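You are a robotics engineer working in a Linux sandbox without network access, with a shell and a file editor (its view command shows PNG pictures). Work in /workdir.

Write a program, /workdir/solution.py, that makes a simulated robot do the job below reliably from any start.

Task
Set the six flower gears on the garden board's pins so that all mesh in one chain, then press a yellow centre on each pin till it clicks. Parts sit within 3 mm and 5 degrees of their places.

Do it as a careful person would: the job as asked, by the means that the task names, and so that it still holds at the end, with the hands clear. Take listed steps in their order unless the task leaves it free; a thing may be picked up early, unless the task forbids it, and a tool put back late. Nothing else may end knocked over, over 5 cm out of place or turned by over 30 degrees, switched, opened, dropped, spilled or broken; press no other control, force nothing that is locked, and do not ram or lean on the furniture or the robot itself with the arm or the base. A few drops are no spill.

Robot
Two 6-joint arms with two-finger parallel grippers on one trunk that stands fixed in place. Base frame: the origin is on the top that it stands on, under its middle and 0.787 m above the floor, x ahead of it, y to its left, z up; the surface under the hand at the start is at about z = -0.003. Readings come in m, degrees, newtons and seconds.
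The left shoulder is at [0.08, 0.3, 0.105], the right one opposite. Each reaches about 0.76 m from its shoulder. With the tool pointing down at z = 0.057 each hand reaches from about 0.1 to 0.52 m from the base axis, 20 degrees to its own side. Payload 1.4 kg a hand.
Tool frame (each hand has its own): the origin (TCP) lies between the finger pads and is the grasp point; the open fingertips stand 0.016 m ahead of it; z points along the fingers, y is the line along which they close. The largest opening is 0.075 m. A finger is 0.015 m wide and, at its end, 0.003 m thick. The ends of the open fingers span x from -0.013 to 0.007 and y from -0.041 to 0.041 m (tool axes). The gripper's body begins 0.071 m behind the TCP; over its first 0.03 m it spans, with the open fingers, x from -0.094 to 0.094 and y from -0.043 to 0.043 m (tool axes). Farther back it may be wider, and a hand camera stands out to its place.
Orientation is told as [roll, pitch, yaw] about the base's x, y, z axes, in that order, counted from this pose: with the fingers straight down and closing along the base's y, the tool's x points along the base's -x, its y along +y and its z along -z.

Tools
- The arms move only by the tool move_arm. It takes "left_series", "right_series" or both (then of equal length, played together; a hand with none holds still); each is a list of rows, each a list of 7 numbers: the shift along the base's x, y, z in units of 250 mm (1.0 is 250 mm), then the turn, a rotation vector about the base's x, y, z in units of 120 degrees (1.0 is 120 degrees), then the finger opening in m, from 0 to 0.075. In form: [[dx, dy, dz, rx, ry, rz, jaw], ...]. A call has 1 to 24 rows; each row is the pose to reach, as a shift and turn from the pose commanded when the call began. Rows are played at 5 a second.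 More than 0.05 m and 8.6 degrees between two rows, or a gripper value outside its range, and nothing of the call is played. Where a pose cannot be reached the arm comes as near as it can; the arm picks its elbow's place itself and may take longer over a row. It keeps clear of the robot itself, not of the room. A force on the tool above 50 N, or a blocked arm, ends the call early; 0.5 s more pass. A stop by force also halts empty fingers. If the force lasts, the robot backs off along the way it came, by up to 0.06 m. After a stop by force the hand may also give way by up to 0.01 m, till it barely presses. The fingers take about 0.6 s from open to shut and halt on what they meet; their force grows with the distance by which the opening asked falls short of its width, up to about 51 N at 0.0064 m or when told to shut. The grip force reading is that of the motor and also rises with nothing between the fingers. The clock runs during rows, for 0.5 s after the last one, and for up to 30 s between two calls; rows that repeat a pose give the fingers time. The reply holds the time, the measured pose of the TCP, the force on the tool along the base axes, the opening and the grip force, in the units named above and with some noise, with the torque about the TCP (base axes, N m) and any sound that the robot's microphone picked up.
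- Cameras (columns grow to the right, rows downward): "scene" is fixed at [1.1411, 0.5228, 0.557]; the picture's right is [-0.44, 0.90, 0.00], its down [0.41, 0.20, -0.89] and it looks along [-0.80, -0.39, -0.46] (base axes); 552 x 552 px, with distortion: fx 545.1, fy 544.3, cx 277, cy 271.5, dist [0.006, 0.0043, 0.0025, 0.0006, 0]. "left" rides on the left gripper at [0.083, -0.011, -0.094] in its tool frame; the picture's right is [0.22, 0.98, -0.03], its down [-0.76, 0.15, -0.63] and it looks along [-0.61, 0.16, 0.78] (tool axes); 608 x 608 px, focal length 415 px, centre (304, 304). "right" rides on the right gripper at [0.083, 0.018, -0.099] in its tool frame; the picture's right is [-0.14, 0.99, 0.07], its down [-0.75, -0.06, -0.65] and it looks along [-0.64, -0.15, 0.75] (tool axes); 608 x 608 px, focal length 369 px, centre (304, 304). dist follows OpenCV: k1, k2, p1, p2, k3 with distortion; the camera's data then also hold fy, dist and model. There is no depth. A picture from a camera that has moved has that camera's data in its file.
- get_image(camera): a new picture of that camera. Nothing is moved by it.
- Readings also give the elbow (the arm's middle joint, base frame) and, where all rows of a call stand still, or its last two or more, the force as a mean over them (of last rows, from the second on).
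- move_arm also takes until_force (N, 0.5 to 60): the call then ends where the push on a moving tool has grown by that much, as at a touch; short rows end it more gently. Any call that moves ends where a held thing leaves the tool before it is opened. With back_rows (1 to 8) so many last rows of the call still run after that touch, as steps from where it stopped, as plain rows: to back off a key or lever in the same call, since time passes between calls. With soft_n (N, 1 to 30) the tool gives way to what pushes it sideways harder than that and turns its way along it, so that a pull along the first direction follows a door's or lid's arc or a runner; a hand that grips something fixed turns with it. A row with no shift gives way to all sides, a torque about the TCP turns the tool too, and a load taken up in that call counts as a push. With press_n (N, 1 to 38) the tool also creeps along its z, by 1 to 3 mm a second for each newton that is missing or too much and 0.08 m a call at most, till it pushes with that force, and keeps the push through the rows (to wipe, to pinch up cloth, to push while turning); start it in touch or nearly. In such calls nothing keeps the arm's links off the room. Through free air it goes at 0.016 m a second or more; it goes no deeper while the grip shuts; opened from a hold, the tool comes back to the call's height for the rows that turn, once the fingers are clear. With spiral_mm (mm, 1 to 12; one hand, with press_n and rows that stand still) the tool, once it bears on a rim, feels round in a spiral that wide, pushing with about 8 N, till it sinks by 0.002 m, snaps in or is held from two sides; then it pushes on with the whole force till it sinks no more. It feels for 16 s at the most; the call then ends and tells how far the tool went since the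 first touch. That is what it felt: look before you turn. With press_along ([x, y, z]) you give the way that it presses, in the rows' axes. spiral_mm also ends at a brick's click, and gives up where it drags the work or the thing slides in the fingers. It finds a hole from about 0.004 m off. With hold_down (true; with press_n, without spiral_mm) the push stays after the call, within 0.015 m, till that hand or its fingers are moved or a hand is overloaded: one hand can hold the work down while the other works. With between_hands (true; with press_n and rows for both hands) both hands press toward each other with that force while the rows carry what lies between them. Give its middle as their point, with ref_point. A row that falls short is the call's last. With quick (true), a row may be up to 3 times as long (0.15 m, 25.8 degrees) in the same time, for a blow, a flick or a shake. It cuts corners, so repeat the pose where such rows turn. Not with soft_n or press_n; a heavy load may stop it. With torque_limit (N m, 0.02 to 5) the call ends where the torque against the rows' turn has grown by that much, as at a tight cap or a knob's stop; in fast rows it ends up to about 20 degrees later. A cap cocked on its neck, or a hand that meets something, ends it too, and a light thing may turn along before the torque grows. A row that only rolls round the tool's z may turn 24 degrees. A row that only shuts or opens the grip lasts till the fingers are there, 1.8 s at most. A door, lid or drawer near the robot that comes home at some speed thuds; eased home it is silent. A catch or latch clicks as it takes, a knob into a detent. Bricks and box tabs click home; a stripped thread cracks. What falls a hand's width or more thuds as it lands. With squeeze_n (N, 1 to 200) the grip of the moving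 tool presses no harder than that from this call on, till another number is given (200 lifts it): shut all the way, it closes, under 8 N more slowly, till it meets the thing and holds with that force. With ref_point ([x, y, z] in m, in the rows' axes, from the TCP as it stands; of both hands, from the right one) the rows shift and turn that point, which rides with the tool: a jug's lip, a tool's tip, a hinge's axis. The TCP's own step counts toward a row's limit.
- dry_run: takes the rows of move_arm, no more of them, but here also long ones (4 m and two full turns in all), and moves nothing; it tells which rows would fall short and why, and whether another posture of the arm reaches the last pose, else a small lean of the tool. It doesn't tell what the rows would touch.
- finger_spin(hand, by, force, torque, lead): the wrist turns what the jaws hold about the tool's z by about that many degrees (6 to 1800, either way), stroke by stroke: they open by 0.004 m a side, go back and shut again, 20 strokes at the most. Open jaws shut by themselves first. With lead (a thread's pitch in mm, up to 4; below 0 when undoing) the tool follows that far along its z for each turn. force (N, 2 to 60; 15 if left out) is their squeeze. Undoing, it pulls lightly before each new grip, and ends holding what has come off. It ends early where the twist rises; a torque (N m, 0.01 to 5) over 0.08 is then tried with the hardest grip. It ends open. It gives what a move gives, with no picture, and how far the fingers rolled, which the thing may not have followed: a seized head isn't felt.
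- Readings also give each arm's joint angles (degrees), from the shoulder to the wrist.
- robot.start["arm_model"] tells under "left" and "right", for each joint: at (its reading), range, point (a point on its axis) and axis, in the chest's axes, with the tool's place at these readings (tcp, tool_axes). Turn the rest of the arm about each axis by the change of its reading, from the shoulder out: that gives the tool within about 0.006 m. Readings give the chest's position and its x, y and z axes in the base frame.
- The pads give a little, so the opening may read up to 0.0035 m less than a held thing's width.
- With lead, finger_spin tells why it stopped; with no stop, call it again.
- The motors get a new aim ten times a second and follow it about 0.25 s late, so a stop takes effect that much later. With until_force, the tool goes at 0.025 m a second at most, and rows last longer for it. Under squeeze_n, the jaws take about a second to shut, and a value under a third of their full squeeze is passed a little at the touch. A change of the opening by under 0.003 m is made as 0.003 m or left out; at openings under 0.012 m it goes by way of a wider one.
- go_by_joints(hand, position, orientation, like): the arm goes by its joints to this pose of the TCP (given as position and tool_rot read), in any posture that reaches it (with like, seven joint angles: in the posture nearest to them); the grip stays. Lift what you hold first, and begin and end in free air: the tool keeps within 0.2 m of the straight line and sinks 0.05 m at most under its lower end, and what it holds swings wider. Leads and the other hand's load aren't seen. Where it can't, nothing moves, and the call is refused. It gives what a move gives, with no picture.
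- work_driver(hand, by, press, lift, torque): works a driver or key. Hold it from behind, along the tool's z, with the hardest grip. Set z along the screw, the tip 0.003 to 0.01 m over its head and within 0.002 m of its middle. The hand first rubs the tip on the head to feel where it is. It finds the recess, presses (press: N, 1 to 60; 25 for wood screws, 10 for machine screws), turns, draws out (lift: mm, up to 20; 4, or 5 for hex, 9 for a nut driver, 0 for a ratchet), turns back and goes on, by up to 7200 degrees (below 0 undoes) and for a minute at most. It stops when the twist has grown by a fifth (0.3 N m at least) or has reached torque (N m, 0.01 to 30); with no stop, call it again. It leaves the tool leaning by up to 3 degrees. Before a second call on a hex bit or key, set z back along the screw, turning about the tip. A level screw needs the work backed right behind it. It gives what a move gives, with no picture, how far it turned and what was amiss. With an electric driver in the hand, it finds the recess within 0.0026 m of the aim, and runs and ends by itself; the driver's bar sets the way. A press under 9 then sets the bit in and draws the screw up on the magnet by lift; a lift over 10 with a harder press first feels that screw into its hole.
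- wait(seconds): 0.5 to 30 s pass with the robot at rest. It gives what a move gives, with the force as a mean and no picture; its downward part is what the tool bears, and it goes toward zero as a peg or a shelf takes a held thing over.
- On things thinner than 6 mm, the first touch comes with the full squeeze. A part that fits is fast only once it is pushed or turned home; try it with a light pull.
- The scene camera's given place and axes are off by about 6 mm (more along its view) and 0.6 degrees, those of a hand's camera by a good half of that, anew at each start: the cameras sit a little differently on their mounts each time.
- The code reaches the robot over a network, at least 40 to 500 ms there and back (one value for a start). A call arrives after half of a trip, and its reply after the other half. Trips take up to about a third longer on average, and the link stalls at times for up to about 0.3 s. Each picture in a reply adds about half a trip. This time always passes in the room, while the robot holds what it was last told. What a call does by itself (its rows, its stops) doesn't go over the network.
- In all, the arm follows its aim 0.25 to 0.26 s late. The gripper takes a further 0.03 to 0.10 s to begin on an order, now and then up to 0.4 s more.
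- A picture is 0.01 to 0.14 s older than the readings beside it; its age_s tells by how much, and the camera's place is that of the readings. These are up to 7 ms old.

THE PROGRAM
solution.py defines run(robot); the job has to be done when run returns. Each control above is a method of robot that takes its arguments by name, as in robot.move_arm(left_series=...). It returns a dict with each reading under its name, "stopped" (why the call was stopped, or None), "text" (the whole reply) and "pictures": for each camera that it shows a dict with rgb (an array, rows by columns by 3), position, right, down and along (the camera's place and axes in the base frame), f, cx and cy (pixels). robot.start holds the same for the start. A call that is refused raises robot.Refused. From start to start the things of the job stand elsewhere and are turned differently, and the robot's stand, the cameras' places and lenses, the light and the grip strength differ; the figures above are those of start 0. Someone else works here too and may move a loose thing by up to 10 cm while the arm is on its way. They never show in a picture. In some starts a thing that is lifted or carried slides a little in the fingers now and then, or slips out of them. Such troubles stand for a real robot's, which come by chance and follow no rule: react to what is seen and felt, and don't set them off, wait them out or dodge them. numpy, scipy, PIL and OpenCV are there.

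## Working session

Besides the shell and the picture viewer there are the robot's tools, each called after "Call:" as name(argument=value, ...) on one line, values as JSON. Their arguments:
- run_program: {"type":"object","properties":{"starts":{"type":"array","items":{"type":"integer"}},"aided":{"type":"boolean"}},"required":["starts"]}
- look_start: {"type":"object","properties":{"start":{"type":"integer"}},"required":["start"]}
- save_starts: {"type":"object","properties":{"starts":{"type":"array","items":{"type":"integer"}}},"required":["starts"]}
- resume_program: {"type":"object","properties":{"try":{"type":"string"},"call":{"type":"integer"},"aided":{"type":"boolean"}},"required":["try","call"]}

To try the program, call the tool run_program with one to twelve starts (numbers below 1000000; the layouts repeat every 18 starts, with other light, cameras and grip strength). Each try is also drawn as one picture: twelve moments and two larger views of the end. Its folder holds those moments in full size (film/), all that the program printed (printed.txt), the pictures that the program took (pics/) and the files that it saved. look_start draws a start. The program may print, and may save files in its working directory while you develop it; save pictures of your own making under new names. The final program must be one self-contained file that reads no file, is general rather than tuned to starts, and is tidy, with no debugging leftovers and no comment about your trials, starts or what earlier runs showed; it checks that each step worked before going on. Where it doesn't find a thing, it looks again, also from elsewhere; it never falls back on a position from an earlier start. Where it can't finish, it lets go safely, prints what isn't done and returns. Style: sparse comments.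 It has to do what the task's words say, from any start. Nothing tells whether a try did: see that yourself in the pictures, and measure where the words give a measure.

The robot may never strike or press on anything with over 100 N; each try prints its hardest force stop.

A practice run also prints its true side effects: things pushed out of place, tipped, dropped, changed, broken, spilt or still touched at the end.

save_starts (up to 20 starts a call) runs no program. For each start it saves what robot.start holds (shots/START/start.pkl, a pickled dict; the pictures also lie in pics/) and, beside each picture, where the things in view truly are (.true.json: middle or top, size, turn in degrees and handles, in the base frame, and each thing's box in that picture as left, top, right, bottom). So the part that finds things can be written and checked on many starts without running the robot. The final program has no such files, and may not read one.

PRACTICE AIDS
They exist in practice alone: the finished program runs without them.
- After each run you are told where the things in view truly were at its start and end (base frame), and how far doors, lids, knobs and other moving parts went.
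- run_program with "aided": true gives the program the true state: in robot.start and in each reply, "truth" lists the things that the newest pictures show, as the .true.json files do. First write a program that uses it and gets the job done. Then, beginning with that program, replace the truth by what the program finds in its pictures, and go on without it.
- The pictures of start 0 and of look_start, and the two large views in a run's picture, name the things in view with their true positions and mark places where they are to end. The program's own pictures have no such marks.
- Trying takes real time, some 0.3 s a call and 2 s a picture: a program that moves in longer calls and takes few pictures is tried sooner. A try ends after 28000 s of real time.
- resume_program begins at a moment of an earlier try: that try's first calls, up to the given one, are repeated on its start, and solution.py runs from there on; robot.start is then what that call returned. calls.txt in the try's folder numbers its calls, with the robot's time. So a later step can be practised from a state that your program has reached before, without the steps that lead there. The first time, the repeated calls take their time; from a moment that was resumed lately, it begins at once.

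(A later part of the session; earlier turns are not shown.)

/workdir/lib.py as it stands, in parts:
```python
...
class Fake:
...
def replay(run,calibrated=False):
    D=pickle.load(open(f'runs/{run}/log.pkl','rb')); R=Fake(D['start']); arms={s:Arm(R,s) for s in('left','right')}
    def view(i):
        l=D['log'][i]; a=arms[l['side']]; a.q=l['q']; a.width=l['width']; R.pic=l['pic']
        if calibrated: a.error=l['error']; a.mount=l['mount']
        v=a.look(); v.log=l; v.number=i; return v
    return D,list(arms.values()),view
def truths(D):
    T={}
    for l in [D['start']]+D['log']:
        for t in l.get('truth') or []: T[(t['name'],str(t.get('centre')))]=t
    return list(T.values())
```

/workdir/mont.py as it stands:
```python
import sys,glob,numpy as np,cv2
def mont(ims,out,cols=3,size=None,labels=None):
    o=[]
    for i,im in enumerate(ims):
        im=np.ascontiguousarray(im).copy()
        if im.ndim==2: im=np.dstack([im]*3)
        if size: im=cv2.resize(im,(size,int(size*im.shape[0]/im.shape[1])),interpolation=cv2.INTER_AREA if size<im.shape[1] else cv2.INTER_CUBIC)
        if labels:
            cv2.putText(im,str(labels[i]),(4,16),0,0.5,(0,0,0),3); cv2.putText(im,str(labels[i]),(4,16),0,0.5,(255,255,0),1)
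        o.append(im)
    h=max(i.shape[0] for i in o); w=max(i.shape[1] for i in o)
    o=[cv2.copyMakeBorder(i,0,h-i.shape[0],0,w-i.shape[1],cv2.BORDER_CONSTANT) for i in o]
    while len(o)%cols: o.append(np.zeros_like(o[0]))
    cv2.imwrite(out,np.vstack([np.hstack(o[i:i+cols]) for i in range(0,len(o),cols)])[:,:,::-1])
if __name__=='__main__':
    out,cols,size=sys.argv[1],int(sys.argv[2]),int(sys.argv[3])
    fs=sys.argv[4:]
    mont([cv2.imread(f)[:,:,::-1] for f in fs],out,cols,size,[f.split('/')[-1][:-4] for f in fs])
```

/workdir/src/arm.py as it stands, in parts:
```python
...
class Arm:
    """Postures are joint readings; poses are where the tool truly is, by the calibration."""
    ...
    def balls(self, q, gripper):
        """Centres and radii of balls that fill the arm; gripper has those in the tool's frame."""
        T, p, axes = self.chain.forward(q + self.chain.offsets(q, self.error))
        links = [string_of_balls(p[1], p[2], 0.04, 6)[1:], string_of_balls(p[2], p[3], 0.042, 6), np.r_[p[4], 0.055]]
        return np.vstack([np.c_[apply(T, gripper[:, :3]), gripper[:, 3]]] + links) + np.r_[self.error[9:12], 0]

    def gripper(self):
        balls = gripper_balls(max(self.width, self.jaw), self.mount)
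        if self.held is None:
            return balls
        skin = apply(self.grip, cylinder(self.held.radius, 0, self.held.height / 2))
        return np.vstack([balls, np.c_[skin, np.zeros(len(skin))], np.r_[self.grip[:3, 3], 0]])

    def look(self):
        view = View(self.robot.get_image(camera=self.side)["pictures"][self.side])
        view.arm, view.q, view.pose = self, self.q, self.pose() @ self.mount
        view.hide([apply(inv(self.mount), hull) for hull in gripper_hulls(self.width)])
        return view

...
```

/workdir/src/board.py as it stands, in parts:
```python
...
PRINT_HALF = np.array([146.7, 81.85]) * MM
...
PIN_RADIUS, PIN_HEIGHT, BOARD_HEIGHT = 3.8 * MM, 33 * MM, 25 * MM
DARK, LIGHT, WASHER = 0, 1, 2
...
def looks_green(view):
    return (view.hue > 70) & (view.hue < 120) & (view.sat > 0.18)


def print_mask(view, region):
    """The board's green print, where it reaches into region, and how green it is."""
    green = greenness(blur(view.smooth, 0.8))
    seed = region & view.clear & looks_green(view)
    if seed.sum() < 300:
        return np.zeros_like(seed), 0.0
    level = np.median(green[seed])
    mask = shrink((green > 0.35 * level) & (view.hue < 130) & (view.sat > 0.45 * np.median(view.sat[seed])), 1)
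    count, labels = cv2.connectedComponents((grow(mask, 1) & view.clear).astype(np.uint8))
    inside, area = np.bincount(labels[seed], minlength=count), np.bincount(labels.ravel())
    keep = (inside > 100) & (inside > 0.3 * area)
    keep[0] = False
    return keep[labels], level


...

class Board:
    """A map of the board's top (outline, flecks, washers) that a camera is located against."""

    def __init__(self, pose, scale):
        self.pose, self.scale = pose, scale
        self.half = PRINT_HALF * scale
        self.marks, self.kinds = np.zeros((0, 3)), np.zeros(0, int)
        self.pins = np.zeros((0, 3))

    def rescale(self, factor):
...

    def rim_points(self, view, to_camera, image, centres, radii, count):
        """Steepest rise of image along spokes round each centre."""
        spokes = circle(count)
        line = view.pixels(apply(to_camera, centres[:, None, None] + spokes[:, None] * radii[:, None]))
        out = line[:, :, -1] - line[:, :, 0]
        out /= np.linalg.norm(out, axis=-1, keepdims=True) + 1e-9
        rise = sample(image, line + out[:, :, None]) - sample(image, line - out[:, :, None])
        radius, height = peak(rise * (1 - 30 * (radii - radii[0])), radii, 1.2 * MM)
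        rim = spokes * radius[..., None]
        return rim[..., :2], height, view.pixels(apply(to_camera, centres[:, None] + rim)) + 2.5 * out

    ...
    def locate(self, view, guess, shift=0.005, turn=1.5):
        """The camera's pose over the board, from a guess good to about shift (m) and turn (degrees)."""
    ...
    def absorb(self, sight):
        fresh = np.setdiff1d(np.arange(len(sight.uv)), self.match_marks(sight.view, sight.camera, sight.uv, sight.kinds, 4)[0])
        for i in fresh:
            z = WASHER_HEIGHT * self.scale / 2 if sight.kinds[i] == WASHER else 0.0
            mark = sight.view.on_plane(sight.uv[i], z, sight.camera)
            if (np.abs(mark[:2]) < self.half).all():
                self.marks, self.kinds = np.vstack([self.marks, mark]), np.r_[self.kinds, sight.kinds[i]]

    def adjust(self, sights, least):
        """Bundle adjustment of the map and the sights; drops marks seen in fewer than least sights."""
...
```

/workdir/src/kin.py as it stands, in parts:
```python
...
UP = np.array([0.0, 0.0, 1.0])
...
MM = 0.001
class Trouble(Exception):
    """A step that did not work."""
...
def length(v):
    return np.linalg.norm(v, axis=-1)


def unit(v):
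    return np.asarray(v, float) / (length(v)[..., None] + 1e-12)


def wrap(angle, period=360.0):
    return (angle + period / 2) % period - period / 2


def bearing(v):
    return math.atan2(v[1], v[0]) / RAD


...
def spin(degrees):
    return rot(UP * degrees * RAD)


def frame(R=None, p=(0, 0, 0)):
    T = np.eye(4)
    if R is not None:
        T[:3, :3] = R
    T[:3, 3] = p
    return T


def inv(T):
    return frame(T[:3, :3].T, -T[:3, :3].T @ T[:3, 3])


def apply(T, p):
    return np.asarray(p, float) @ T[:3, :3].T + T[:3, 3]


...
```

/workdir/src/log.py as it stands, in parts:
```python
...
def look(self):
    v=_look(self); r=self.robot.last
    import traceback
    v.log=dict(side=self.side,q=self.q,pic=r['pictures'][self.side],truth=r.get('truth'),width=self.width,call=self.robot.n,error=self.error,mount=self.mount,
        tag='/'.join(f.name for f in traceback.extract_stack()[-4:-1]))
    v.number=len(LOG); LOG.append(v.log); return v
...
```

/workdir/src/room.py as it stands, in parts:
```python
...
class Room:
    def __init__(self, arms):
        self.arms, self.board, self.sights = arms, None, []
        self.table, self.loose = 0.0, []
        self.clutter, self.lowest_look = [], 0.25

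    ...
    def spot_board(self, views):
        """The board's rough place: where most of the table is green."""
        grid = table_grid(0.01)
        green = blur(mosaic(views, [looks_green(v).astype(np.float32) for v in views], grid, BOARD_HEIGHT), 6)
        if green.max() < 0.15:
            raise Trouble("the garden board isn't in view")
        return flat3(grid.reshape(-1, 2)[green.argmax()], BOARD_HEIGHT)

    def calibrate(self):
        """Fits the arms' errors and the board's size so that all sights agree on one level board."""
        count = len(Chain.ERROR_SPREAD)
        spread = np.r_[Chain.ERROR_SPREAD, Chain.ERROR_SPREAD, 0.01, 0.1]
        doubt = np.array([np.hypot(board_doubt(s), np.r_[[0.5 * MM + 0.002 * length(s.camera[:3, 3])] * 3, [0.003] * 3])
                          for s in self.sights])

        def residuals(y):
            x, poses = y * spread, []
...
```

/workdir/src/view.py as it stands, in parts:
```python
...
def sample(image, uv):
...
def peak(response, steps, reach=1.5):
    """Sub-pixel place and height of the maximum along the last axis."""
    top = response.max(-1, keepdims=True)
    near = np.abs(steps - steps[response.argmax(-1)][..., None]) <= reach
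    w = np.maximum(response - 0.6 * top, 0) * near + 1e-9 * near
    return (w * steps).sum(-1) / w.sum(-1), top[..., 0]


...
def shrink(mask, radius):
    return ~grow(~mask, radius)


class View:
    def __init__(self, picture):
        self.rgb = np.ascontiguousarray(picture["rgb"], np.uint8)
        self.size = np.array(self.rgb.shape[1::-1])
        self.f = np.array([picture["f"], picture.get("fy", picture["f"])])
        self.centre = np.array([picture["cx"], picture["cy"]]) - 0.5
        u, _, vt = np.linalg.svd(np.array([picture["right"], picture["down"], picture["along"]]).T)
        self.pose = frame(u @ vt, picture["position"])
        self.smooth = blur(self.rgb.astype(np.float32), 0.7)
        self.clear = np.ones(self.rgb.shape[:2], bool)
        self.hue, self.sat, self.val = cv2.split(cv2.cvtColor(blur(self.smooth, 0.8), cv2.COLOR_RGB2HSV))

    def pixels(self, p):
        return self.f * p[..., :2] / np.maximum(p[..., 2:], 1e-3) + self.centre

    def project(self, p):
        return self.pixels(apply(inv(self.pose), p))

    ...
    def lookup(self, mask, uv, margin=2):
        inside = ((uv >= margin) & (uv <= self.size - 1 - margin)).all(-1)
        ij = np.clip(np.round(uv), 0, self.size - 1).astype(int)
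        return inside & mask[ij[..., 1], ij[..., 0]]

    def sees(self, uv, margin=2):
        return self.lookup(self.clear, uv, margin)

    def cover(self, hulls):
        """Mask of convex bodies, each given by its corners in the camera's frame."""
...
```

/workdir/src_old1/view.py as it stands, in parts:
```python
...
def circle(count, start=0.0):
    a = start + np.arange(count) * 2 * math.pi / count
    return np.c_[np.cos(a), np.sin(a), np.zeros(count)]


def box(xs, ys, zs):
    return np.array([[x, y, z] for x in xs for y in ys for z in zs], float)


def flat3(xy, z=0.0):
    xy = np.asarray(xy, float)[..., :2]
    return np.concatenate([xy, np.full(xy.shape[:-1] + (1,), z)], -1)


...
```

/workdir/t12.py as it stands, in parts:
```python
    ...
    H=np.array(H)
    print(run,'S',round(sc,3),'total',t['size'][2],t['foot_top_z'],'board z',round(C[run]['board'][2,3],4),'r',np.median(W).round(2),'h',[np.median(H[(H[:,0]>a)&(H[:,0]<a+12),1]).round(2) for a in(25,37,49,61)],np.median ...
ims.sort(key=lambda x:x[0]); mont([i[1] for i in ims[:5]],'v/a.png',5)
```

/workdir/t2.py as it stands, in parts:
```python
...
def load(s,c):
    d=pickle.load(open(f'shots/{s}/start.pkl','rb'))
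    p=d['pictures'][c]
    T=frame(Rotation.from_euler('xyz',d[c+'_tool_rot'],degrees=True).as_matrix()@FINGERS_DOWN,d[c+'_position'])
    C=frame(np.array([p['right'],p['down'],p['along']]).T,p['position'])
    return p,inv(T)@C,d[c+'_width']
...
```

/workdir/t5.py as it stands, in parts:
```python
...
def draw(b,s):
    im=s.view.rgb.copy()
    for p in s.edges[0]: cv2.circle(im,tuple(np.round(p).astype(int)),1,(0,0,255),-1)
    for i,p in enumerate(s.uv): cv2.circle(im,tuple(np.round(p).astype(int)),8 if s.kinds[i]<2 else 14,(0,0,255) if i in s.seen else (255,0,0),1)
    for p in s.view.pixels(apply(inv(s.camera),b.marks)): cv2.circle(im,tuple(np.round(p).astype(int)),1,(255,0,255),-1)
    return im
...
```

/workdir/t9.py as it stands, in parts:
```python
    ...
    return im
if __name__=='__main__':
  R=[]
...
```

Call:
run_program(starts=[19,26,23,22,33,29], aided=true)

```text
start 19: the program ran to its end; ended at 112 s after 73 calls; force stops 0; side effects: none; picture: runs/012_start19/film.png
truly, at the start (base frame, m): garden board middle [0.462, 0.067, 0.024], turned -1.0 degrees; red flower gear middle [0.448, 0.444, 0.017], turned -26.0 degrees; blue flower gear middle [0.531, -0.078, 0.006], turned 12.0 degrees; orange flower gear middle [0.433, -0.286, 0.011], turned -19.0 degrees; white flower gear middle [0.424, 0.306, 0.011], turned -62.0 degrees; pink flower gear middle [0.361, 0.443, 0.011], turned -35.0 degrees; purple flower gear middle [0.32, -0.275, 0.011], turned 92.0 degrees; flower centre middle [0.427, 0.356, 0.009], turned -151.0 degrees; flower centre middle [0.342, 0.556, 0.005], turned 120.0 degrees; flower centre middle [0.324, 0.344, 0.009], turned -165.0 degrees; flower centre middle [0.361, -0.221, 0.009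], turned 71.0 degrees; flower centre middle [0.379, -0.168, 0.009], turned -50.0 degrees; flower centre middle [0.334, -0.13, 0.009], turned 173.0 degrees; activity tray middle [0.374, -0.228, 0.002], turned -93.0 degrees; activity tray middle [0.394, 0.387, 0.002], turned -90.0 degrees; toothpaste tube middle [0.198, 0.149, 0.067], turned -132.0 degrees
truly, at the end (base frame, m): garden board middle [0.462, 0.067, 0.024], turned -1.0 degrees; red flower gear middle [0.448, 0.444, 0.017], turned -26.0 degrees; blue flower gear middle [0.531, -0.078, 0.006], turned 12.0 degrees; orange flower gear middle [0.433, -0.286, 0.011], turned -19.0 degrees; white flower gear middle [0.424, 0.306, 0.011], turned -62.0 degrees; pink flower gear middle [0.361, 0.443, 0.011], turned -35.0 degrees; purple flower gear middle [0.32, -0.275, 0.011], turned 92.0 degrees; flower centre middle [0.427, 0.356, 0.009], turned -151.0 degrees; flower centre middle [0.342, 0.556, 0.005], turned 120.0 degrees; flower centre middle [0.324, 0.344, 0.009], turned -165.0 degrees; flower centre middle [0.361, -0.221, 0.009], turned 71.0 degrees; flower centre middle [0.379, -0.168, 0.009], turned -50.0 degrees; flower centre middle [0.334, -0.13, 0.009], turned 173.0 degrees; toothpaste tube middle [0.198, 0.149, 0.067], turned -132.0 degrees; activity tray middle [0.394, 0.387, 0.002], turned -90.0 degrees; activity tray middle [0.374, -0.228, 0.002], turned -93.0 degrees
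[0.45  0.05  0.025]
[True, True, True, True]
[True, True, True, True]

start 26: the program ran to its end; ended at 103 s after 73 calls; force stops 0; side effects: none; picture: runs/012_start26/film.png
truly, at the start (base frame, m): garden board middle [0.457, 0.129, 0.025], turned 173.0 degrees; red flower gear middle [0.594, 0.526, 0.019], turned -140.0 degrees; blue flower gear middle [0.471, -0.135, 0.012], turned 23.0 degrees; orange flower gear middle [0.428, -0.244, 0.012], turned -25.0 degrees; white flower gear middle [0.576, 0.432, 0.012], turned 131.0 degrees; pink flower gear middle [0.45, 0.533, 0.012], turned -178.0 degrees; purple flower gear middle [0.307, -0.22, 0.012], turned 86.0 degrees; flower centre middle [0.494, 0.387, 0.011], turned 28.0 degrees; flower centre middle [0.531, 0.362, 0.011], turned -38.0 degrees; flower centre middle [0.474, 0.433, 0.011], turned 155.0 degrees; flower centre middle [0.414, -0.127, 0.011], turned -43.0 degrees; flower centre middle [0.406, -0.072, 0.011], turned 38.0 degrees; flower centre middle [0.317, -0.16, 0.011], turned -140.0 degrees; activity tray middle [0.37, -0.175, 0.004], turned -99.0 degrees; activity tray middle [0.511, 0.458, 0.004], turned -99.0 degrees; shampoo bottle middle [0.224, 0.122, 0.083], turned -28.0 degrees
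truly, at the end (base frame, m): garden board middle [0.457, 0.129, 0.025], turned 173.0 degrees; red flower gear middle [0.594, 0.526, 0.019], turned -140.0 degrees; blue flower gear middle [0.471, -0.135, 0.012], turned 23.0 degrees; orange flower gear middle [0.428, -0.244, 0.012], turned -25.0 degrees; white flower gear middle [0.576, 0.432, 0.012], turned 131.0 degrees; pink flower gear middle [0.45, 0.533, 0.012], turned -178.0 degrees; purple flower gear middle [0.307, -0.22, 0.012], turned 86.0 degrees; flower centre middle [0.494, 0.387, 0.011], turned 28.0 degrees; flower centre middle [0.531, 0.362, 0.011], turned -38.0 degrees; flower centre middle [0.474, 0.433, 0.011], turned 155.0 degrees; flower centre middle [0.414, -0.127, 0.011], turned -43.0 degrees; flower centre middle [0.406, -0.072, 0.011], turned 38.0 degrees; flower centre middle [0.317, -0.16, 0.011], turned -140.0 degrees; shampoo bottle middle [0.224, 0.122, 0.083], turned -28.0 degrees; purple pyjama top middle [0.436, -0.559, 0.0], its own corners (two of the hem, then the upper outer ends) [[0.216, -0.331, -0.001], [0.147, -0.69, 0.0], [0.509, -0.853, 0.0], [0.613, -0.314, 0.0]], the middle of its top edge [0.656, -0.602, -0.001], 100% lying open; activity tray middle [0.37, -0.175, 0.004], turned -99.0 degrees
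[0.43  0.11  0.025]
[True, True, True, True]
[True, True, True, True]

start 23: the program ran to its end; ended at 90 s after 64 calls; force stops 0; side effects: none; picture: runs/012_start23/film.png
truly, at the start (base frame, m): garden board middle [0.245, 0.297, 0.023], turned -70.0 degrees; red flower gear middle [0.203, 0.671, 0.017], turned -113.0 degrees; blue flower gear middle [0.331, 0.031, 0.011], turned 132.0 degrees; orange flower gear middle [0.105, 0.628, 0.011], turned -118.0 degrees; white flower gear middle [0.259, 0.573, 0.011], turned 178.0 degrees; pink flower gear middle [0.38, -0.045, 0.011], turned 39.0 degrees; purple flower gear middle [0.28, -0.093, 0.011], turned 159.0 degrees; flower centre middle [0.172, 0.578, 0.009], turned -144.0 degrees; flower centre middle [0.132, 0.572, 0.009], turned 84.0 degrees; flower centre middle [0.245, 0.513, 0.009], turned -47.0 degrees; flower centre middle [0.285, 0.002, 0.009], turned -17.0 degrees; flower centre middle [0.25, 0.027, 0.009], turned 26.0 degrees; flower centre middle [0.236, -0.002, 0.009], turned 6.0 degrees; purple pyjama top middle [0.519, -0.381, -0.002], its own corners (two of the hem, then the upper outer ends) [[0.227, -0.258, -0.002], [0.305, -0.615, -0.001], [0.702, -0.622, -0.001], [0.585, -0.086, -0.001]], the middle of its top edge [0.738, -0.333, -0.002], 100% lying open; activity tray middle [0.307, -0.026, 0.002], turned -77.0 degrees; activity tray middle [0.181, 0.607, 0.002], turned -84.0 degrees
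truly, at the end (base frame, m): garden board middle [0.245, 0.297, 0.023], turned -70.0 degrees; red flower gear middle [0.203, 0.671, 0.017], turned -113.0 degrees; blue flower gear middle [0.331, 0.031, 0.011], turned 132.0 degrees; orange flower gear middle [0.105, 0.628, 0.011], turned -118.0 degrees; white flower gear middle [0.259, 0.573, 0.011], turned 178.0 degrees; pink flower gear middle [0.38, -0.045, 0.011], turned 39.0 degrees; purple flower gear middle [0.28, -0.093, 0.011], turned 159.0 degrees; flower centre middle [0.172, 0.578, 0.009], turned -144.0 degrees; flower centre middle [0.132, 0.572, 0.009], turned 84.0 degrees; flower centre middle [0.245, 0.513, 0.009], turned -47.0 degrees; flower centre middle [0.285, 0.002, 0.009], turned -17.0 degrees; flower centre middle [0.25, 0.027, 0.009], turned 26.0 degrees; flower centre middle [0.236, -0.002, 0.009], turned 6.0 degrees; activity tray middle [0.181, 0.607, 0.002], turned -84.0 degrees; activity tray middle [0.307, -0.026, 0.002], turned -77.0 degrees
[0.26  0.25  0.025]
[True, True, False, True]
[False, False, False, False]

start 22: the program crashed; ended at 109 s after 66 calls; force stops 0; side effects: none; picture: runs/012_start22/film.png
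truly, at the start (base frame, m): garden board middle [0.296, -0.028, 0.021], turned 79.0 degrees; red flower gear middle [0.21, -0.362, 0.014], turned -153.0 degrees; blue flower gear middle [0.3, 0.234, 0.007], turned -119.0 degrees; orange flower gear middle [0.353, 0.348, 0.007], turned 150.0 degrees; white flower gear middle [0.208, -0.228, 0.007], turned 89.0 degrees; pink flower gear middle [0.305, -0.332, 0.007], turned -149.0 degrees; purple flower gear middle [0.462, 0.315, 0.007], turned -99.0 degrees; flower centre middle [0.229, -0.473, 0.0], turned -124.0 degrees; flower centre middle [0.297, -0.271, 0.005], turned -64.0 degrees; flower centre middle [0.351, -0.289, 0.005], turned 101.0 degrees; flower centre middle [0.403, 0.264, 0.005], turned 36.0 degrees; flower centre middle [0.36, 0.191, 0.005], turned 150.0 degrees; flower centre middle [0.448, 0.185, 0.005], turned 138.0 degrees; activity tray middle [0.4, 0.28, -0.002], turned 76.0 degrees; activity tray middle [0.255, -0.329, -0.002], turned 77.0 degrees; model tower middle [0.643, 0.426, 0.077], turned -131.0 degrees
truly, at the end (base frame, m): garden board middle [0.296, -0.028, 0.021], turned 79.0 degrees; red flower gear middle [0.21, -0.362, 0.014], turned -153.0 degrees; blue flower gear middle [0.3, 0.234, 0.007], turned -119.0 degrees; orange flower gear middle [0.353, 0.348, 0.007], turned 150.0 degrees; white flower gear middle [0.208, -0.228, 0.007], turned 89.0 degrees; pink flower gear middle [0.305, -0.332, 0.007], turned -149.0 degrees; purple flower gear middle [0.462, 0.315, 0.007], turned -99.0 degrees; flower centre middle [0.229, -0.473, 0.0], turned -124.0 degrees; flower centre middle [0.297, -0.271, 0.005], turned -64.0 degrees; flower centre middle [0.351, -0.289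, 0.005], turned 101.0 degrees; flower centre middle [0.403, 0.264, 0.005], turned 36.0 degrees; flower centre middle [0.36, 0.191, 0.005], turned 150.0 degrees; flower centre middle [0.448, 0.185, 0.005], turned 138.0 degrees; activity tray middle [0.255, -0.329, -0.002], turned 77.0 degrees; activity tray middle [0.4, 0.28, -0.002], turned 76.0 degrees; seeds tin middle [0.573, 0.054, 0.049], turned -154.0 degrees
[ 0.3   -0.01   0.025]
[True, True, False, True]
Traceback (most recent call last):
  File "solution.py", line 1112, in run
    print([room.peer(a,spot,roll,0.33) is not None for roll in (-100,-65,65,100)])
           ~~~~~~~~~^^^^^^^^^^^^^^^^^^
  File "solution.py", line 1038, in peer
    self.go(arm, q)
    ~~~~~~~^^^^^^^^
  File "solution.py", line 1019, in go
    arm.travel(posture, self.solids(without))
    ~~~~~~~~~~^^^^^^^^^^^^^^^^^^^^^^^^^^^^^^^
  File "solution.py", line 939, in travel
    raise Trouble(f"no free way for the {self.side} arm")
<run_path>.Trouble: no free way for the left arm

start 33: the program ran to its end; ended at 117 s after 72 calls; force stops 0; side effects: none; picture: runs/012_start33/film.png
truly, at the start (base frame, m): garden board middle [0.482, 0.242, 0.023], turned -8.0 degrees; red flower gear middle [0.537, 0.66, 0.015], turned 26.0 degrees; blue flower gear middle [0.425, -0.009, 0.009], turned 42.0 degrees; orange flower gear middle [0.432, -0.115, 0.009], turned 153.0 degrees; white flower gear middle [0.548, 0.522, 0.009], turned -124.0 degrees; pink flower gear middle [0.427, 0.667, 0.009], turned -179.0 degrees; purple flower gear middle [0.333, -0.096, 0.009], turned -63.0 degrees; flower centre middle [0.46, 0.56, 0.006], turned 59.0 degrees; flower centre middle [0.481, 0.587, 0.006], turned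 -114.0 degrees; flower centre middle [0.531, 0.421, 0.002], turned 165.0 degrees; flower centre middle [0.281, -0.005, 0.006], turned -139.0 degrees; flower centre middle [0.506, 0.07, 0.002], turned -81.0 degrees; flower centre middle [0.298, 0.043, 0.006], turned -126.0 degrees; purple pyjama top middle [0.443, -0.461, -0.005], its own corners (two of the hem, then the upper outer ends) [[0.215, -0.241, -0.006], [0.158, -0.601, -0.004], [0.525, -0.752, -0.005], [0.611, -0.21, -0.005]], the middle of its top edge [0.664, -0.497, -0.006], 100% lying open; activity tray middle [0.373, -0.067, -0.001], turned -99.0 degrees; activity tray middle [0.488, 0.593, -0.001], turned -97.0 degrees
truly, at the end (base frame, m): garden board middle [0.482, 0.242, 0.023], turned -8.0 degrees; red flower gear middle [0.537, 0.66, 0.015], turned 26.0 degrees; blue flower gear middle [0.425, -0.009, 0.009], turned 42.0 degrees; orange flower gear middle [0.432, -0.115, 0.009], turned 153.0 degrees; white flower gear middle [0.548, 0.522, 0.009], turned -124.0 degrees; pink flower gear middle [0.427, 0.667, 0.009], turned -179.0 degrees; purple flower gear middle [0.333, -0.096, 0.009], turned -63.0 degrees; flower centre middle [0.46, 0.56, 0.006], turned 59.0 degrees; flower centre middle [0.481, 0.587, 0.006], turned -114.0 degrees; flower centre middle [0.531, 0.421, 0.002], turned 165.0 degrees; flower centre middle [0.281, -0.005, 0.006], turned -139.0 degrees; flower centre middle [0.506, 0.07, 0.002], turned -81.0 degrees; flower centre middle [0.298, 0.043, 0.006], turned -126.0 degrees; purple pyjama top middle [0.443, -0.461, -0.005], its own corners (two of the hem, then the upper outer ends) [[0.215, -0.241, -0.006], [0.158, -0.601, -0.004], [0.525, -0.752, -0.005], [0.611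, -0.21, -0.005]], the middle of its top edge [0.664, -0.497, -0.006], 100% lying open; activity tray middle [0.488, 0.593, -0.001], turned -97.0 degrees
[0.45  0.24  0.025]
[True, True, False, True]
[True, True, True, True]

start 29: the program ran to its end; ended at 110 s after 73 calls; force stops 0; side effects: none; picture: runs/012_start29/film.png
truly, at the start (base frame, m): garden board middle [0.44, -0.002, 0.024], turned -150.0 degrees; red flower gear middle [0.397, 0.347, 0.018], turned -179.0 degrees; blue flower gear middle [0.501, -0.197, 0.019], turned -76.0 degrees; orange flower gear middle [0.473, -0.37, 0.012], turned -10.0 degrees; white flower gear middle [0.393, 0.235, 0.012], turned -21.0 degrees; pink flower gear middle [0.243, 0.371, 0.012], turned 159.0 degrees; purple flower gear middle [0.355, -0.378, 0.012], turned 101.0 degrees; flower centre middle [0.261, 0.255, 0.01], turned 9.0 degrees; flower centre middle [0.471, 0.161, 0.004], turned -78.0 degrees; flower centre middle [0.32, 0.454, 0.004], turned -93.0 degrees; flower centre middle [0.409, -0.265, 0.01], turned 2.0 degrees; flower centre middle [0.396, -0.221, 0.01], turned 101.0 degrees; flower centre middle [0.339, -0.218, 0.01], turned -15.0 degrees; activity tray middle [0.403, -0.32, 0.003], turned -84.0 degrees; activity tray middle [0.334, 0.302, 0.003], turned -84.0 degrees; seeds tin middle [0.593, 0.252, 0.054], turned 116.0 degrees
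truly, at the end (base frame, m): garden board middle [0.44, -0.002, 0.024], turned -150.0 degrees; red flower gear middle [0.397, 0.347, 0.018], turned -179.0 degrees; blue flower gear middle [0.501, -0.197, 0.019], turned -76.0 degrees; orange flower gear middle [0.473, -0.37, 0.012], turned -10.0 degrees; white flower gear middle [0.393, 0.235, 0.012], turned -21.0 degrees; pink flower gear middle [0.243, 0.371, 0.012], turned 159.0 degrees; purple flower gear middle [0.355, -0.378, 0.012], turned 101.0 degrees; flower centre middle [0.261, 0.255, 0.01], turned 9.0 degrees; flower centre middle [0.471, 0.161, 0.004], turned -78.0 degrees; flower centre middle [0.32, 0.454, 0.004], turned -93.0 degrees; flower centre middle [0.409, -0.265, 0.01], turned 2.0 degrees; flower centre middle [0.396, -0.221, 0.01], turned 101.0 degrees; flower centre middle [0.339, -0.218, 0.01], turned -15.0 degrees; activity tray middle [0.403, -0.32, 0.003], turned -84.0 degrees; seeds tin middle [0.593, 0.252, 0.054], turned 116.0 degrees; activity tray middle [0.334, 0.302, 0.003], turned -84.0 degrees
[4.20000000e-01 7.77156117e-16 2.50000000e-02]
[True, True, True, True]
[True, True, True, True]
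```

```bash
cd /workdir && python - <<'EOF'
s=open('src/view.py').read()
s=s.replace('''    def pixels(self, p):''','''    def update(self):
        self.pose = self.arm.pose(self.q) @ self.arm.mount

    def pixels(self, p):''')
s=s.replace('''    def __init__(self, picture):
''','''    def __init__(self, picture, arm=None):
        self.arm, self.q = arm, arm and arm.q
''')
open('src/view.py','w').write(s)
s=open('src/arm.py').read()
s=s.replace('''["pictures"][self.side])
        view.arm, view.q, view.pose = self, self.q, self.pose() @ self.mount
''','''["pictures"][self.side], self)
        view.update()
''')
open('src/arm.py','w').write(s)
s=open('src/board.py').read()
s=s.replace('''class Board:
''','''def board_doubt(sight):
    """How far the board's pose may be off by this sight: shifts and turns in its own axes."""
    R, p = sight.camera[:3, :3], sight.camera[:3, 3]
    J = np.block([[R, np.cross(p, R.T).T], [np.zeros((3, 3)), R]])
    return np.sqrt(np.diag(J @ sight.cov @ J.T))


def print_rectangle(view, near):
    """The area, pose and scale of the green print round the point near, from this view alone."""
    mask, _ = print_mask(view, view.cover([apply(inv(view.pose), near + 0.12 * circle(12))]))
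    grid = near + flat3(np.stack(np.meshgrid(*[np.arange(-0.26, 0.26, 0.002)] * 2), -1))
    points = grid[view.lookup(mask, view.project(grid))]
    if len(points) < 500:
        return 0.0, None, None
    centre, size, angle = cv2.minAreaRect(points[:, :2].astype(np.float32))
    pose = frame(spin(angle + 90 * (size[0] < size[1])), [*centre, near[2]])
    return len(points) * 0.002 ** 2, pose, max(size) / 2 / PRINT_HALF[0]


class Board:
''')
s=s.replace('''        self.pose, self.scale = pose, scale
''','''        self.pose, self.scale, self.stretch = pose, scale, 1.0
''')
s=s.replace('''    def rim_points(''','''    def share_seen(self, view):
        uv = view.project(apply(self.pose, box(*[np.linspace(-h, h, 9) for h in self.half], (0,))))
        return view.sees(uv).mean()

    def place(self, sight):
        """Lays the board level where the sight has it; returns how far that moved it."""
        seen, old = sight.view.pose @ inv(sight.camera), self.pose
        middle = self.marks[sight.index].mean(0)
        R = spin(bearing(seen[:3, 0]))
        self.pose = frame(R, flat3(apply(seen, middle) - R @ middle, old[2, 3]))
        return length(apply(self.pose, self.marks) - apply(old, self.marks)).max()

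    def pin_heights(self, sight):
        view, to_camera = sight.view, inv(sight.camera)
        tint, heights = view.smooth @ np.float32([-1, 2, -1]), np.arange(25, 42, 0.1) * MM
        away = self.pins + UP * PIN_HEIGHT - sight.camera[:3, 3]
        far_side = self.pins + unit(flat3(away)) * 0.85 * PIN_RADIUS * self.scale
        line = view.pixels(apply(to_camera, far_side[:, None] + UP * heights[:, None]))
        up = unit(line[:, -1:] - line[:, :1])
        height, rise = peak(sample(tint, line + up) - sample(tint, line - up), heights, 1.2 * MM)
        return height[view.sees(line).all(1) & (rise > 10) & (length(line[:, -1] - line[:, 0]) > 11)]

    def rim_points(''')
open('src/board.py','w').write(s)
s=open('src/room.py').read()
s=s.replace('''    def calibrate(self):''','''    def map_board(self, views, spot):
        """Starts the map from the fullest view of the board and adds the others."""
        rectangles = sorted(((*print_rectangle(v, spot), v) for v in views), key=lambda r: -r[0])
        rectangles = [r for r in rectangles if r[0] > 0.3 * rectangles[0][0]]
        if not rectangles:
            raise Trouble("the garden board isn't in view")
        full = [r for r in rectangles if r[0] > 0.9 * rectangles[0][0]]
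        _, pose, scale, first = min(full, key=lambda r: length(r[3].pose[:3, 3] - spot))
        board = self.board = Board(pose, scale)
        sight = board.locate(first, board.locate(first, inv(pose) @ first.pose, 0.02, 5).camera, 0.015, 4)
        board.absorb(sight)
        self.sights, waiting = [sight], [r[3] for r in rectangles if r[3] is not first]
        for shift, turn in ((0.03, 5), (0.01, 2)):
            waiting = [view for view in waiting if not self.add_sight(view, shift, turn)]
            board.adjust(self.sights, 2)
            self.calibrate()

    def add_sight(self, view, shift, turn):
        board = self.board
        view.update()
        sight = board.locate(view, inv(board.pose) @ view.pose, shift, turn)
        sight = board.locate(view, sight.camera, 0.01, 3)
        if len(sight.seen) < max(6, 0.4 * len(sight.uv)):
            return False
        board.absorb(sight)
        self.sights.append(sight)
        if len(self.sights) in (2, 4, 7):
            board.adjust(self.sights, 1)
        return True

    def calibrate(self):''')
open('src/room.py','w').write(s)
EOF
cat > t15.py <<'EOF'
from lib import *
RUNS=sorted(os.path.basename(r) for r in glob.glob('runs/01[12]_*'))
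def mapped(run,n=None):
    D,arms,view=replay(run); room=Room(arms)
    V=[view(i) for i in range(n or len(D['log']))]
    room.map_board(V,room.spot_board(V[:24]))
    for v in V: v.update()
    return D,room,V
if __name__=='__main__':
  for run in RUNS:
    t0=time.time(); D,room,V=mapped(run); b=room.board
    t=[t for t in truths(D) if t['name']=='garden board'][-1]
    w=b.kinds==WASHER; b.pins=flat3(b.marks[w & (np.abs(b.marks[:,1])<0.05)])
    H=np.concatenate([b.pin_heights(s) for s in room.sights])
    print(run,'t%.0f'%(time.time()-t0),'sights',[sum(s.view.arm is a for s in room.sights) for a in room.arms],'of',sum(b.share_seen(v)>0.3 for v in V),'scale',round(b.scale/t['size'][0]*.3,4),'pos',(b.pose[:3,3]-[*t['centre'][:2],t['foot_top_z'][1]-t['size'][2]*33/58])*1000,'res',room.debug.std().round(2),'washers',b.votes[w],np.bincount(b.kinds),'H',len(H),round(np.median(H)/t['size'][2]*58,1))
EOF
python t15.py
```

```text
011_start1 t3 sights [6, 4] of 10 scale 1.0063 pos [-2.44 12.61 -3.01] res 0.8 washers [ 7 10  9  8  8  8] [23 12  6] H 7 33.4
011_start8 t3 sights [8, 3] of 11 scale 1.0158 pos [ 3.96  1.05 -6.68] res 1.2 washers [ 6  7 10 11  9  9  2] [22 13  7] H 5 32.5
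012_start19 t6 sights [11, 9] of 20 scale 1.0024 pos [-1.77 12.96 -0.91] res 0.87 washers [17 19 19 18 18 17  9  8] [24 16  8] H 38 32.8
012_start22 t4 sights [5, 8] of 14 scale 1.0026 pos [-15.3   -9.38  -1.34] res 1.17 washers [12  9 12 10 11  8] [24 13  6] H 16 33.1
012_start23 t2 sights [1, 5] of 7 scale 1.0014 pos [ 8.31 -3.01 -3.8 ] res 0.58 washers [6 6 4 3 5 3] [22 10  6] H 14 33.0
012_start26 t4 sights [3, 9] of 20 scale 1.0006 pos [ 0.82  0.7  -3.32] res 0.72 washers [ 9 12 12 11 11 10  3  4] [22 13  8] H 8 32.3
012_start29 t6 sights [10, 9] of 19 scale 1.0 pos [11.7   1.9  -2.43] res 0.75 washers [17 16 16 15 15 16  4  2] [21 13  8] H 23 32.9
012_start33 t5 sights [11, 6] of 18 scale 1.0012 pos [ 8.95 -1.   -5.77] res 0.78 washers [16 17 14 15 15 14  3] [21 15  7] H 7 32.9
```

```bash
cd /workdir && cat > t16.py <<'EOF'
from t15 import *
from t5 import draw
ims=[];lab=[]
for run in('012_start26','012_start23'):
    D,room,V=mapped(run); b=room.board
    print(run,[s.view.number for s in room.sights],[a.error[:9] for a in room.arms],[a.mount_miss for a in room.arms])
    for v in V:
        if v.arm.side=='left' and (b.share_seen(v)>0.3 or '23' in run) and not any(s.view is v for s in room.sights):
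            s=b.locate(v,inv(b.pose)@v.pose,0.01,2); ims.append(draw(b,s)); lab.append(f'{v.number} {len(s.seen)}/{len(s.uv)}')
mont(ims[:4]+ims[9:17],'v/a.png',4,400,lab[:4]+lab[9:17])
EOF
python t16.py
```

```text
012_start26 [26, 18, 17, 4, 28, 27, 19, 25, 24, 5, 20, 16] [array([ 0.08, -0.62, -0.68, -0.5 ,  0.29, -1.8 , -0.03, -0.06, -0.  ]), array([ 0.24, -0.2 , -0.85, -0.61,  0.7 ,  3.18, -0.13,  0.01,  0.01])] [np.float64(0.5520594739675322), np.float64(0.5280468082024075)]
012_start23 [24, 25, 26, 18, 19, 3] [array([-0.51, -0.5 , -0.86, -2.08, -2.01,  0.46, -0.05, -0.08, -0.01]), array([-1.48, -0.29,  0.09,  1.17, -0.64,  0.27, -0.16, -0.  , -0.04])] [np.float64(0.3904417236182954), np.float64(0.49832397969591863)]
```

View /workdir/v/a.png

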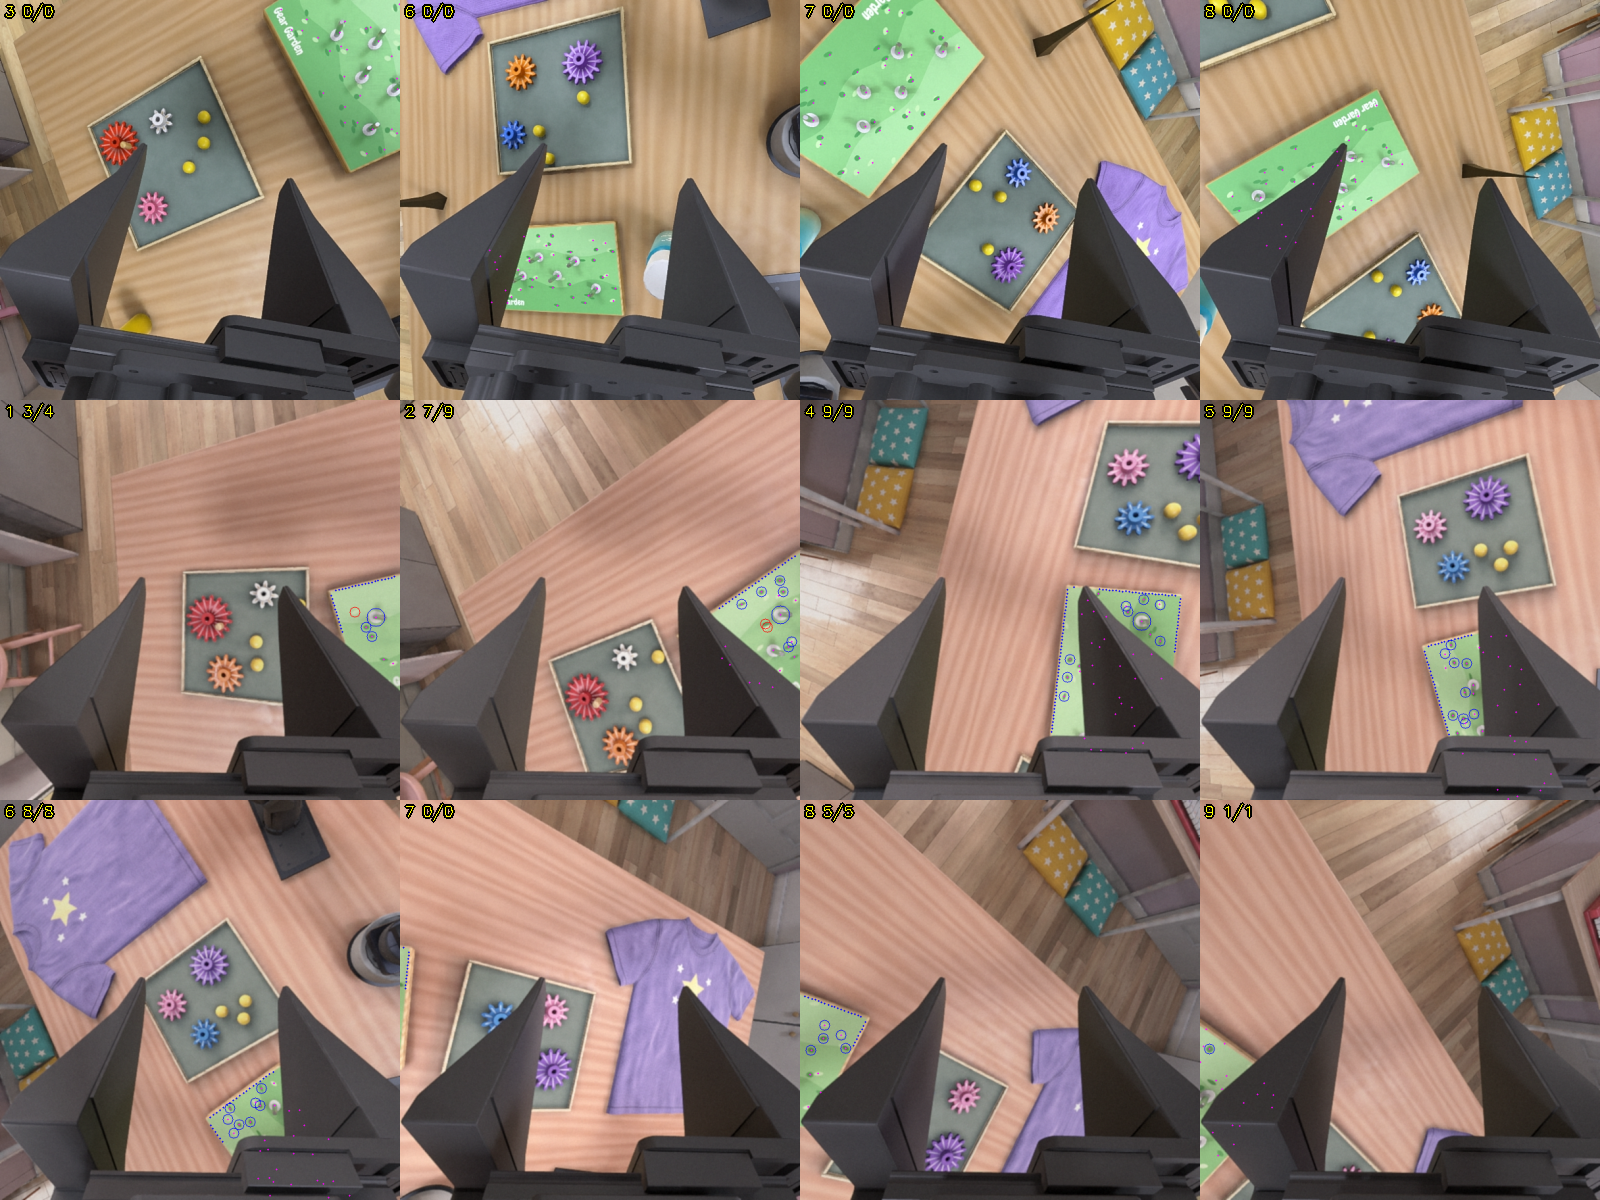

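```bash
cd /workdir && cat > t17.py <<'EOF'
from lib import *
import json
def hsv(c): return cv2.cvtColor(np.float32(c).reshape(1,1,3),cv2.COLOR_RGB2HSV)[0,0]
R={}; G=[]
for s in range(98):
    st=pickle.load(open(f'shots/{s}/start.pkl','rb')); F=Fake(st)
    for side in('left','right'):
        a=Arm(F,side); F.pic=st['pictures'][side]; v=a.look()
        m=shrink(~v.clear,14)&(v.val<150); g=np.median(v.smooth[m]/v.smooth[m].mean(1,keepdims=True),0); G.append((*g,a.mount_miss))
        for t in json.load(open(f'shots/{s}/pics/000_{side}.true.json'))['things']:
            n=t['name'].split()[0]
            if not('gear' in t['name'] or n in('garden','flower')): continue
            x0,y0,x1,y1=t['box']; m=np.zeros_like(v.clear); w,h=x1-x0,y1-y0
            if min(w,h)<20 or (n!='garden' and (min(x0,y0)<3 or max(x1,y1)>604)): continue
            m[y0+h//4:y1-h//4,x0+w//4:x1-w//4]=1
            if n=='garden': m[y0:y1,x0:x1]=1; m&=(v.hue>60)&(v.hue<160)&(v.sat>.2)&(v.val>110)
            elif v.clear[m].mean()<0.95: continue
            m&=v.clear
            if m.sum()<(3000 if n=='garden' else 50): continue
            key=v.val if n=='white' else v.sat*v.val
            m&=key>np.median(key[m]); c=np.median(v.smooth[m],0)
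            R.setdefault(n,[]).append([[*hsv(c/g**p)[:2]] for p in(0,0.6,1)])
G=np.array(G); print(np.percentile(G,[0,5,50,95,100],axis=0))
for n,r in R.items():
    r=np.array(r); 
    if n=='red': r[...,0]=wrap(r[...,0])
    print(n,len(r))
    for k in range(3): print('   hue',np.percentile(r[:,k,0],[0,5,50,95,100]).round(),'sat',np.percentile(r[:,k,1],[0,5,50,95,100]))
EOF
python t17.py
```

```text
Traceback (most recent call last):
  File "/workdir/t17.py", line 13, in <module>
    x0,y0,x1,y1=t['box']; m=np.zeros_like(v.clear); w,h=x1-x0,y1-y0
                ~^^^^^^^
KeyError: 'box'
```

```bash
cd /workdir && sed -i "s/if not('gear' in t\['name'\] or n in('garden','flower')): continue/if not('gear' in t['name'] or n in('garden','flower')) or 'box' not in t: continue/" t17.py && python t17.py
```

```text
[[0.97 0.92 0.86 0.35]
 [0.99 0.93 0.88 0.4 ]
 [1.06 0.98 0.95 0.51]
 [1.14 1.02 1.03 0.8 ]
 [1.18 1.06 1.09 0.96]]
white 59
   hue [  3.  10. 125. 337. 359.] sat [0.   0.01 0.06 0.13 0.15]
   hue [ 10.  51. 192. 236. 352.] sat [0.01 0.01 0.04 0.1  0.12]
   hue [ 50.  69. 196. 214. 218.] sat [0.02 0.03 0.07 0.16 0.18]
pink 18
   hue [319. 320. 334. 342. 342.] sat [0.37 0.38 0.44 0.48 0.51]
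   hue [318. 320. 328. 337. 337.] sat [0.35 0.36 0.42 0.44 0.46]
   hue [313. 313. 325. 333. 334.] sat [0.33 0.34 0.41 0.44 0.45]
flower 160
   hue [36. 39. 47. 56. 60.] sat [0.54 0.61 0.7  0.83 0.88]
   hue [40. 43. 50. 58. 64.] sat [0.5  0.58 0.69 0.83 0.86]
   hue [42. 45. 52. 60. 67.] sat [0.48 0.56 0.68 0.83 0.85]
orange 62
   hue [13. 15. 25. 31. 34.] sat [0.53 0.64 0.78 0.94 0.99]
   hue [14. 18. 26. 32. 35.] sat [0.49 0.61 0.76 0.94 0.99]
   hue [14. 19. 27. 34. 35.] sat [0.46 0.6  0.76 0.94 0.99]
red 40
   hue [-14. -11.  -1.   7.   8.] sat [0.62 0.64 0.73 0.81 0.84]
   hue [-13. -12.  -0.   7.  10.] sat [0.6  0.63 0.72 0.8  0.82]
   hue [-15. -13.  -0.   7.  11.] sat [0.59 0.62 0.71 0.79 0.82]
garden 57
   hue [ 86.  90. 103. 125. 132.] sat [0.21 0.22 0.32 0.44 0.48]
   hue [101. 102. 117. 130. 134.] sat [0.19 0.21 0.29 0.4  0.47]
   hue [105. 106. 124. 139. 143.] sat [0.2  0.22 0.3  0.41 0.46]
blue 24
   hue [204. 207. 213. 221. 225.] sat [0.57 0.6  0.69 0.78 0.79]
   hue [207. 208. 213. 219. 222.] sat [0.62 0.63 0.69 0.78 0.79]
   hue [207. 207. 212. 218. 220.] sat [0.64 0.66 0.69 0.79 0.8 ]
purple 19
   hue [263. 263. 270. 279. 281.] sat [0.39 0.42 0.5  0.59 0.6 ]
   hue [257. 260. 265. 269. 271.] sat [0.4  0.46 0.52 0.58 0.6 ]
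   hue [253. 256. 261. 265. 266.] sat [0.41 0.46 0.53 0.58 0.6 ]
```

```bash
cd /workdir && python - <<'EOF'
s=open('src/board.py').read()
s=s.replace("(view.hue < 120) & (view.sat > 0.18)","(view.hue < 148) & (view.sat > 0.18)").replace("(view.hue < 130)","(view.hue < 158)")
open('src/board.py','w').write(s)
s=open('src/room.py').read()
s=s.replace("if r[0] > 0.3 * rectangles[0][0]]","if r[0] > 0.15 * rectangles[0][0]]")
open('src/room.py','w').write(s)
from lib import *
D,arms,view=replay('012_start23'); a=arms[0]
for q in ([0,-8,80,80,60,105],[0,-15,90,83,60,110],[0,-20,95,83,60,110],[0,-20,98,83,55,110],[0,-25,100,83,55,110],[0,-15,95,83,55,110]):
    q=np.array(q,float); C=a.pose(q)@a.mount; B=a.balls(q,a.gripper())
    print(q,C[:3,3]-a.chain.foot,C[:3,2],B[:-12,2].min().round(3))
EOF
python t15.py
```

```text
[  0.  -8.  80.  80.  60. 105.] [ 0.28 -0.13  0.44] [ 0.24  0.08 -0.97] 0.292
[  0. -15.  90.  83.  60. 110.] [ 0.26 -0.13  0.41] [ 0.09  0.07 -0.99] 0.271
[  0. -20.  95.  83.  60. 110.] [ 0.24 -0.13  0.41] [ 0.09  0.07 -0.99] 0.265
[  0. -20.  98.  83.  55. 110.] [ 0.24 -0.13  0.4 ] [ 0.04 -0.02 -1.  ] 0.263
[  0. -25. 100.  83.  55. 110.] [ 0.21 -0.13  0.41] [ 0.1  -0.02 -1.  ] 0.268
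[  0. -15.  95.  83.  55. 110.] [ 0.26 -0.13  0.4 ] [ 0.   -0.02 -1.  ] 0.26
011_start1 t3 sights [6, 4] of 10 scale 1.0063 pos [-2.44 12.61 -3.01] res 0.8 washers [ 7 10  9  8  8  8] [23 12  6] H 7 33.4
011_start8 t3 sights [8, 3] of 11 scale 1.0158 pos [ 3.93  1.05 -6.68] res 1.2 washers [ 6  7 10 11  9  9  2] [22 13  7] H 5 32.4
012_start19 t6 sights [11, 9] of 20 scale 1.0024 pos [-1.77 12.96 -0.91] res 0.87 washers [17 19 19 18 18 17  9  8] [24 16  8] H 38 32.7
012_start22 t5 sights [6, 8] of 14 scale 1.0039 pos [-17.64  -5.48  -1.27] res 1.24 washers [13  9 12 11 11  8] [24 13  6] H 17 33.1
012_start23 t3 sights [5, 5] of 7 scale 0.9986 pos [ 8.4  -6.77 -1.64] res 0.51 washers [6 6 5 3 6 3] [23 11  6] H 14 33.0
012_start26 t6 sights [11, 9] of 20 scale 1.0046 pos [-1.46  3.04 -2.42] res 1.02 washers [18 18 17 19 16 16  4  5] [22 15  8] H 24 32.7
012_start29 t5 sights [10, 11] of 19 scale 1.0006 pos [10.   -4.37 -2.54] res 0.78 washers [17 16 17 15 15 17  4  2] [21 13  8] H 23 32.8
012_start33 t5 sights [12, 7] of 18 scale 1.0008 pos [ 7.15 -2.77 -5.84] res 0.79 washers [17 18 14 15 15 14  3] [21 15  7] H 7 32.7
```

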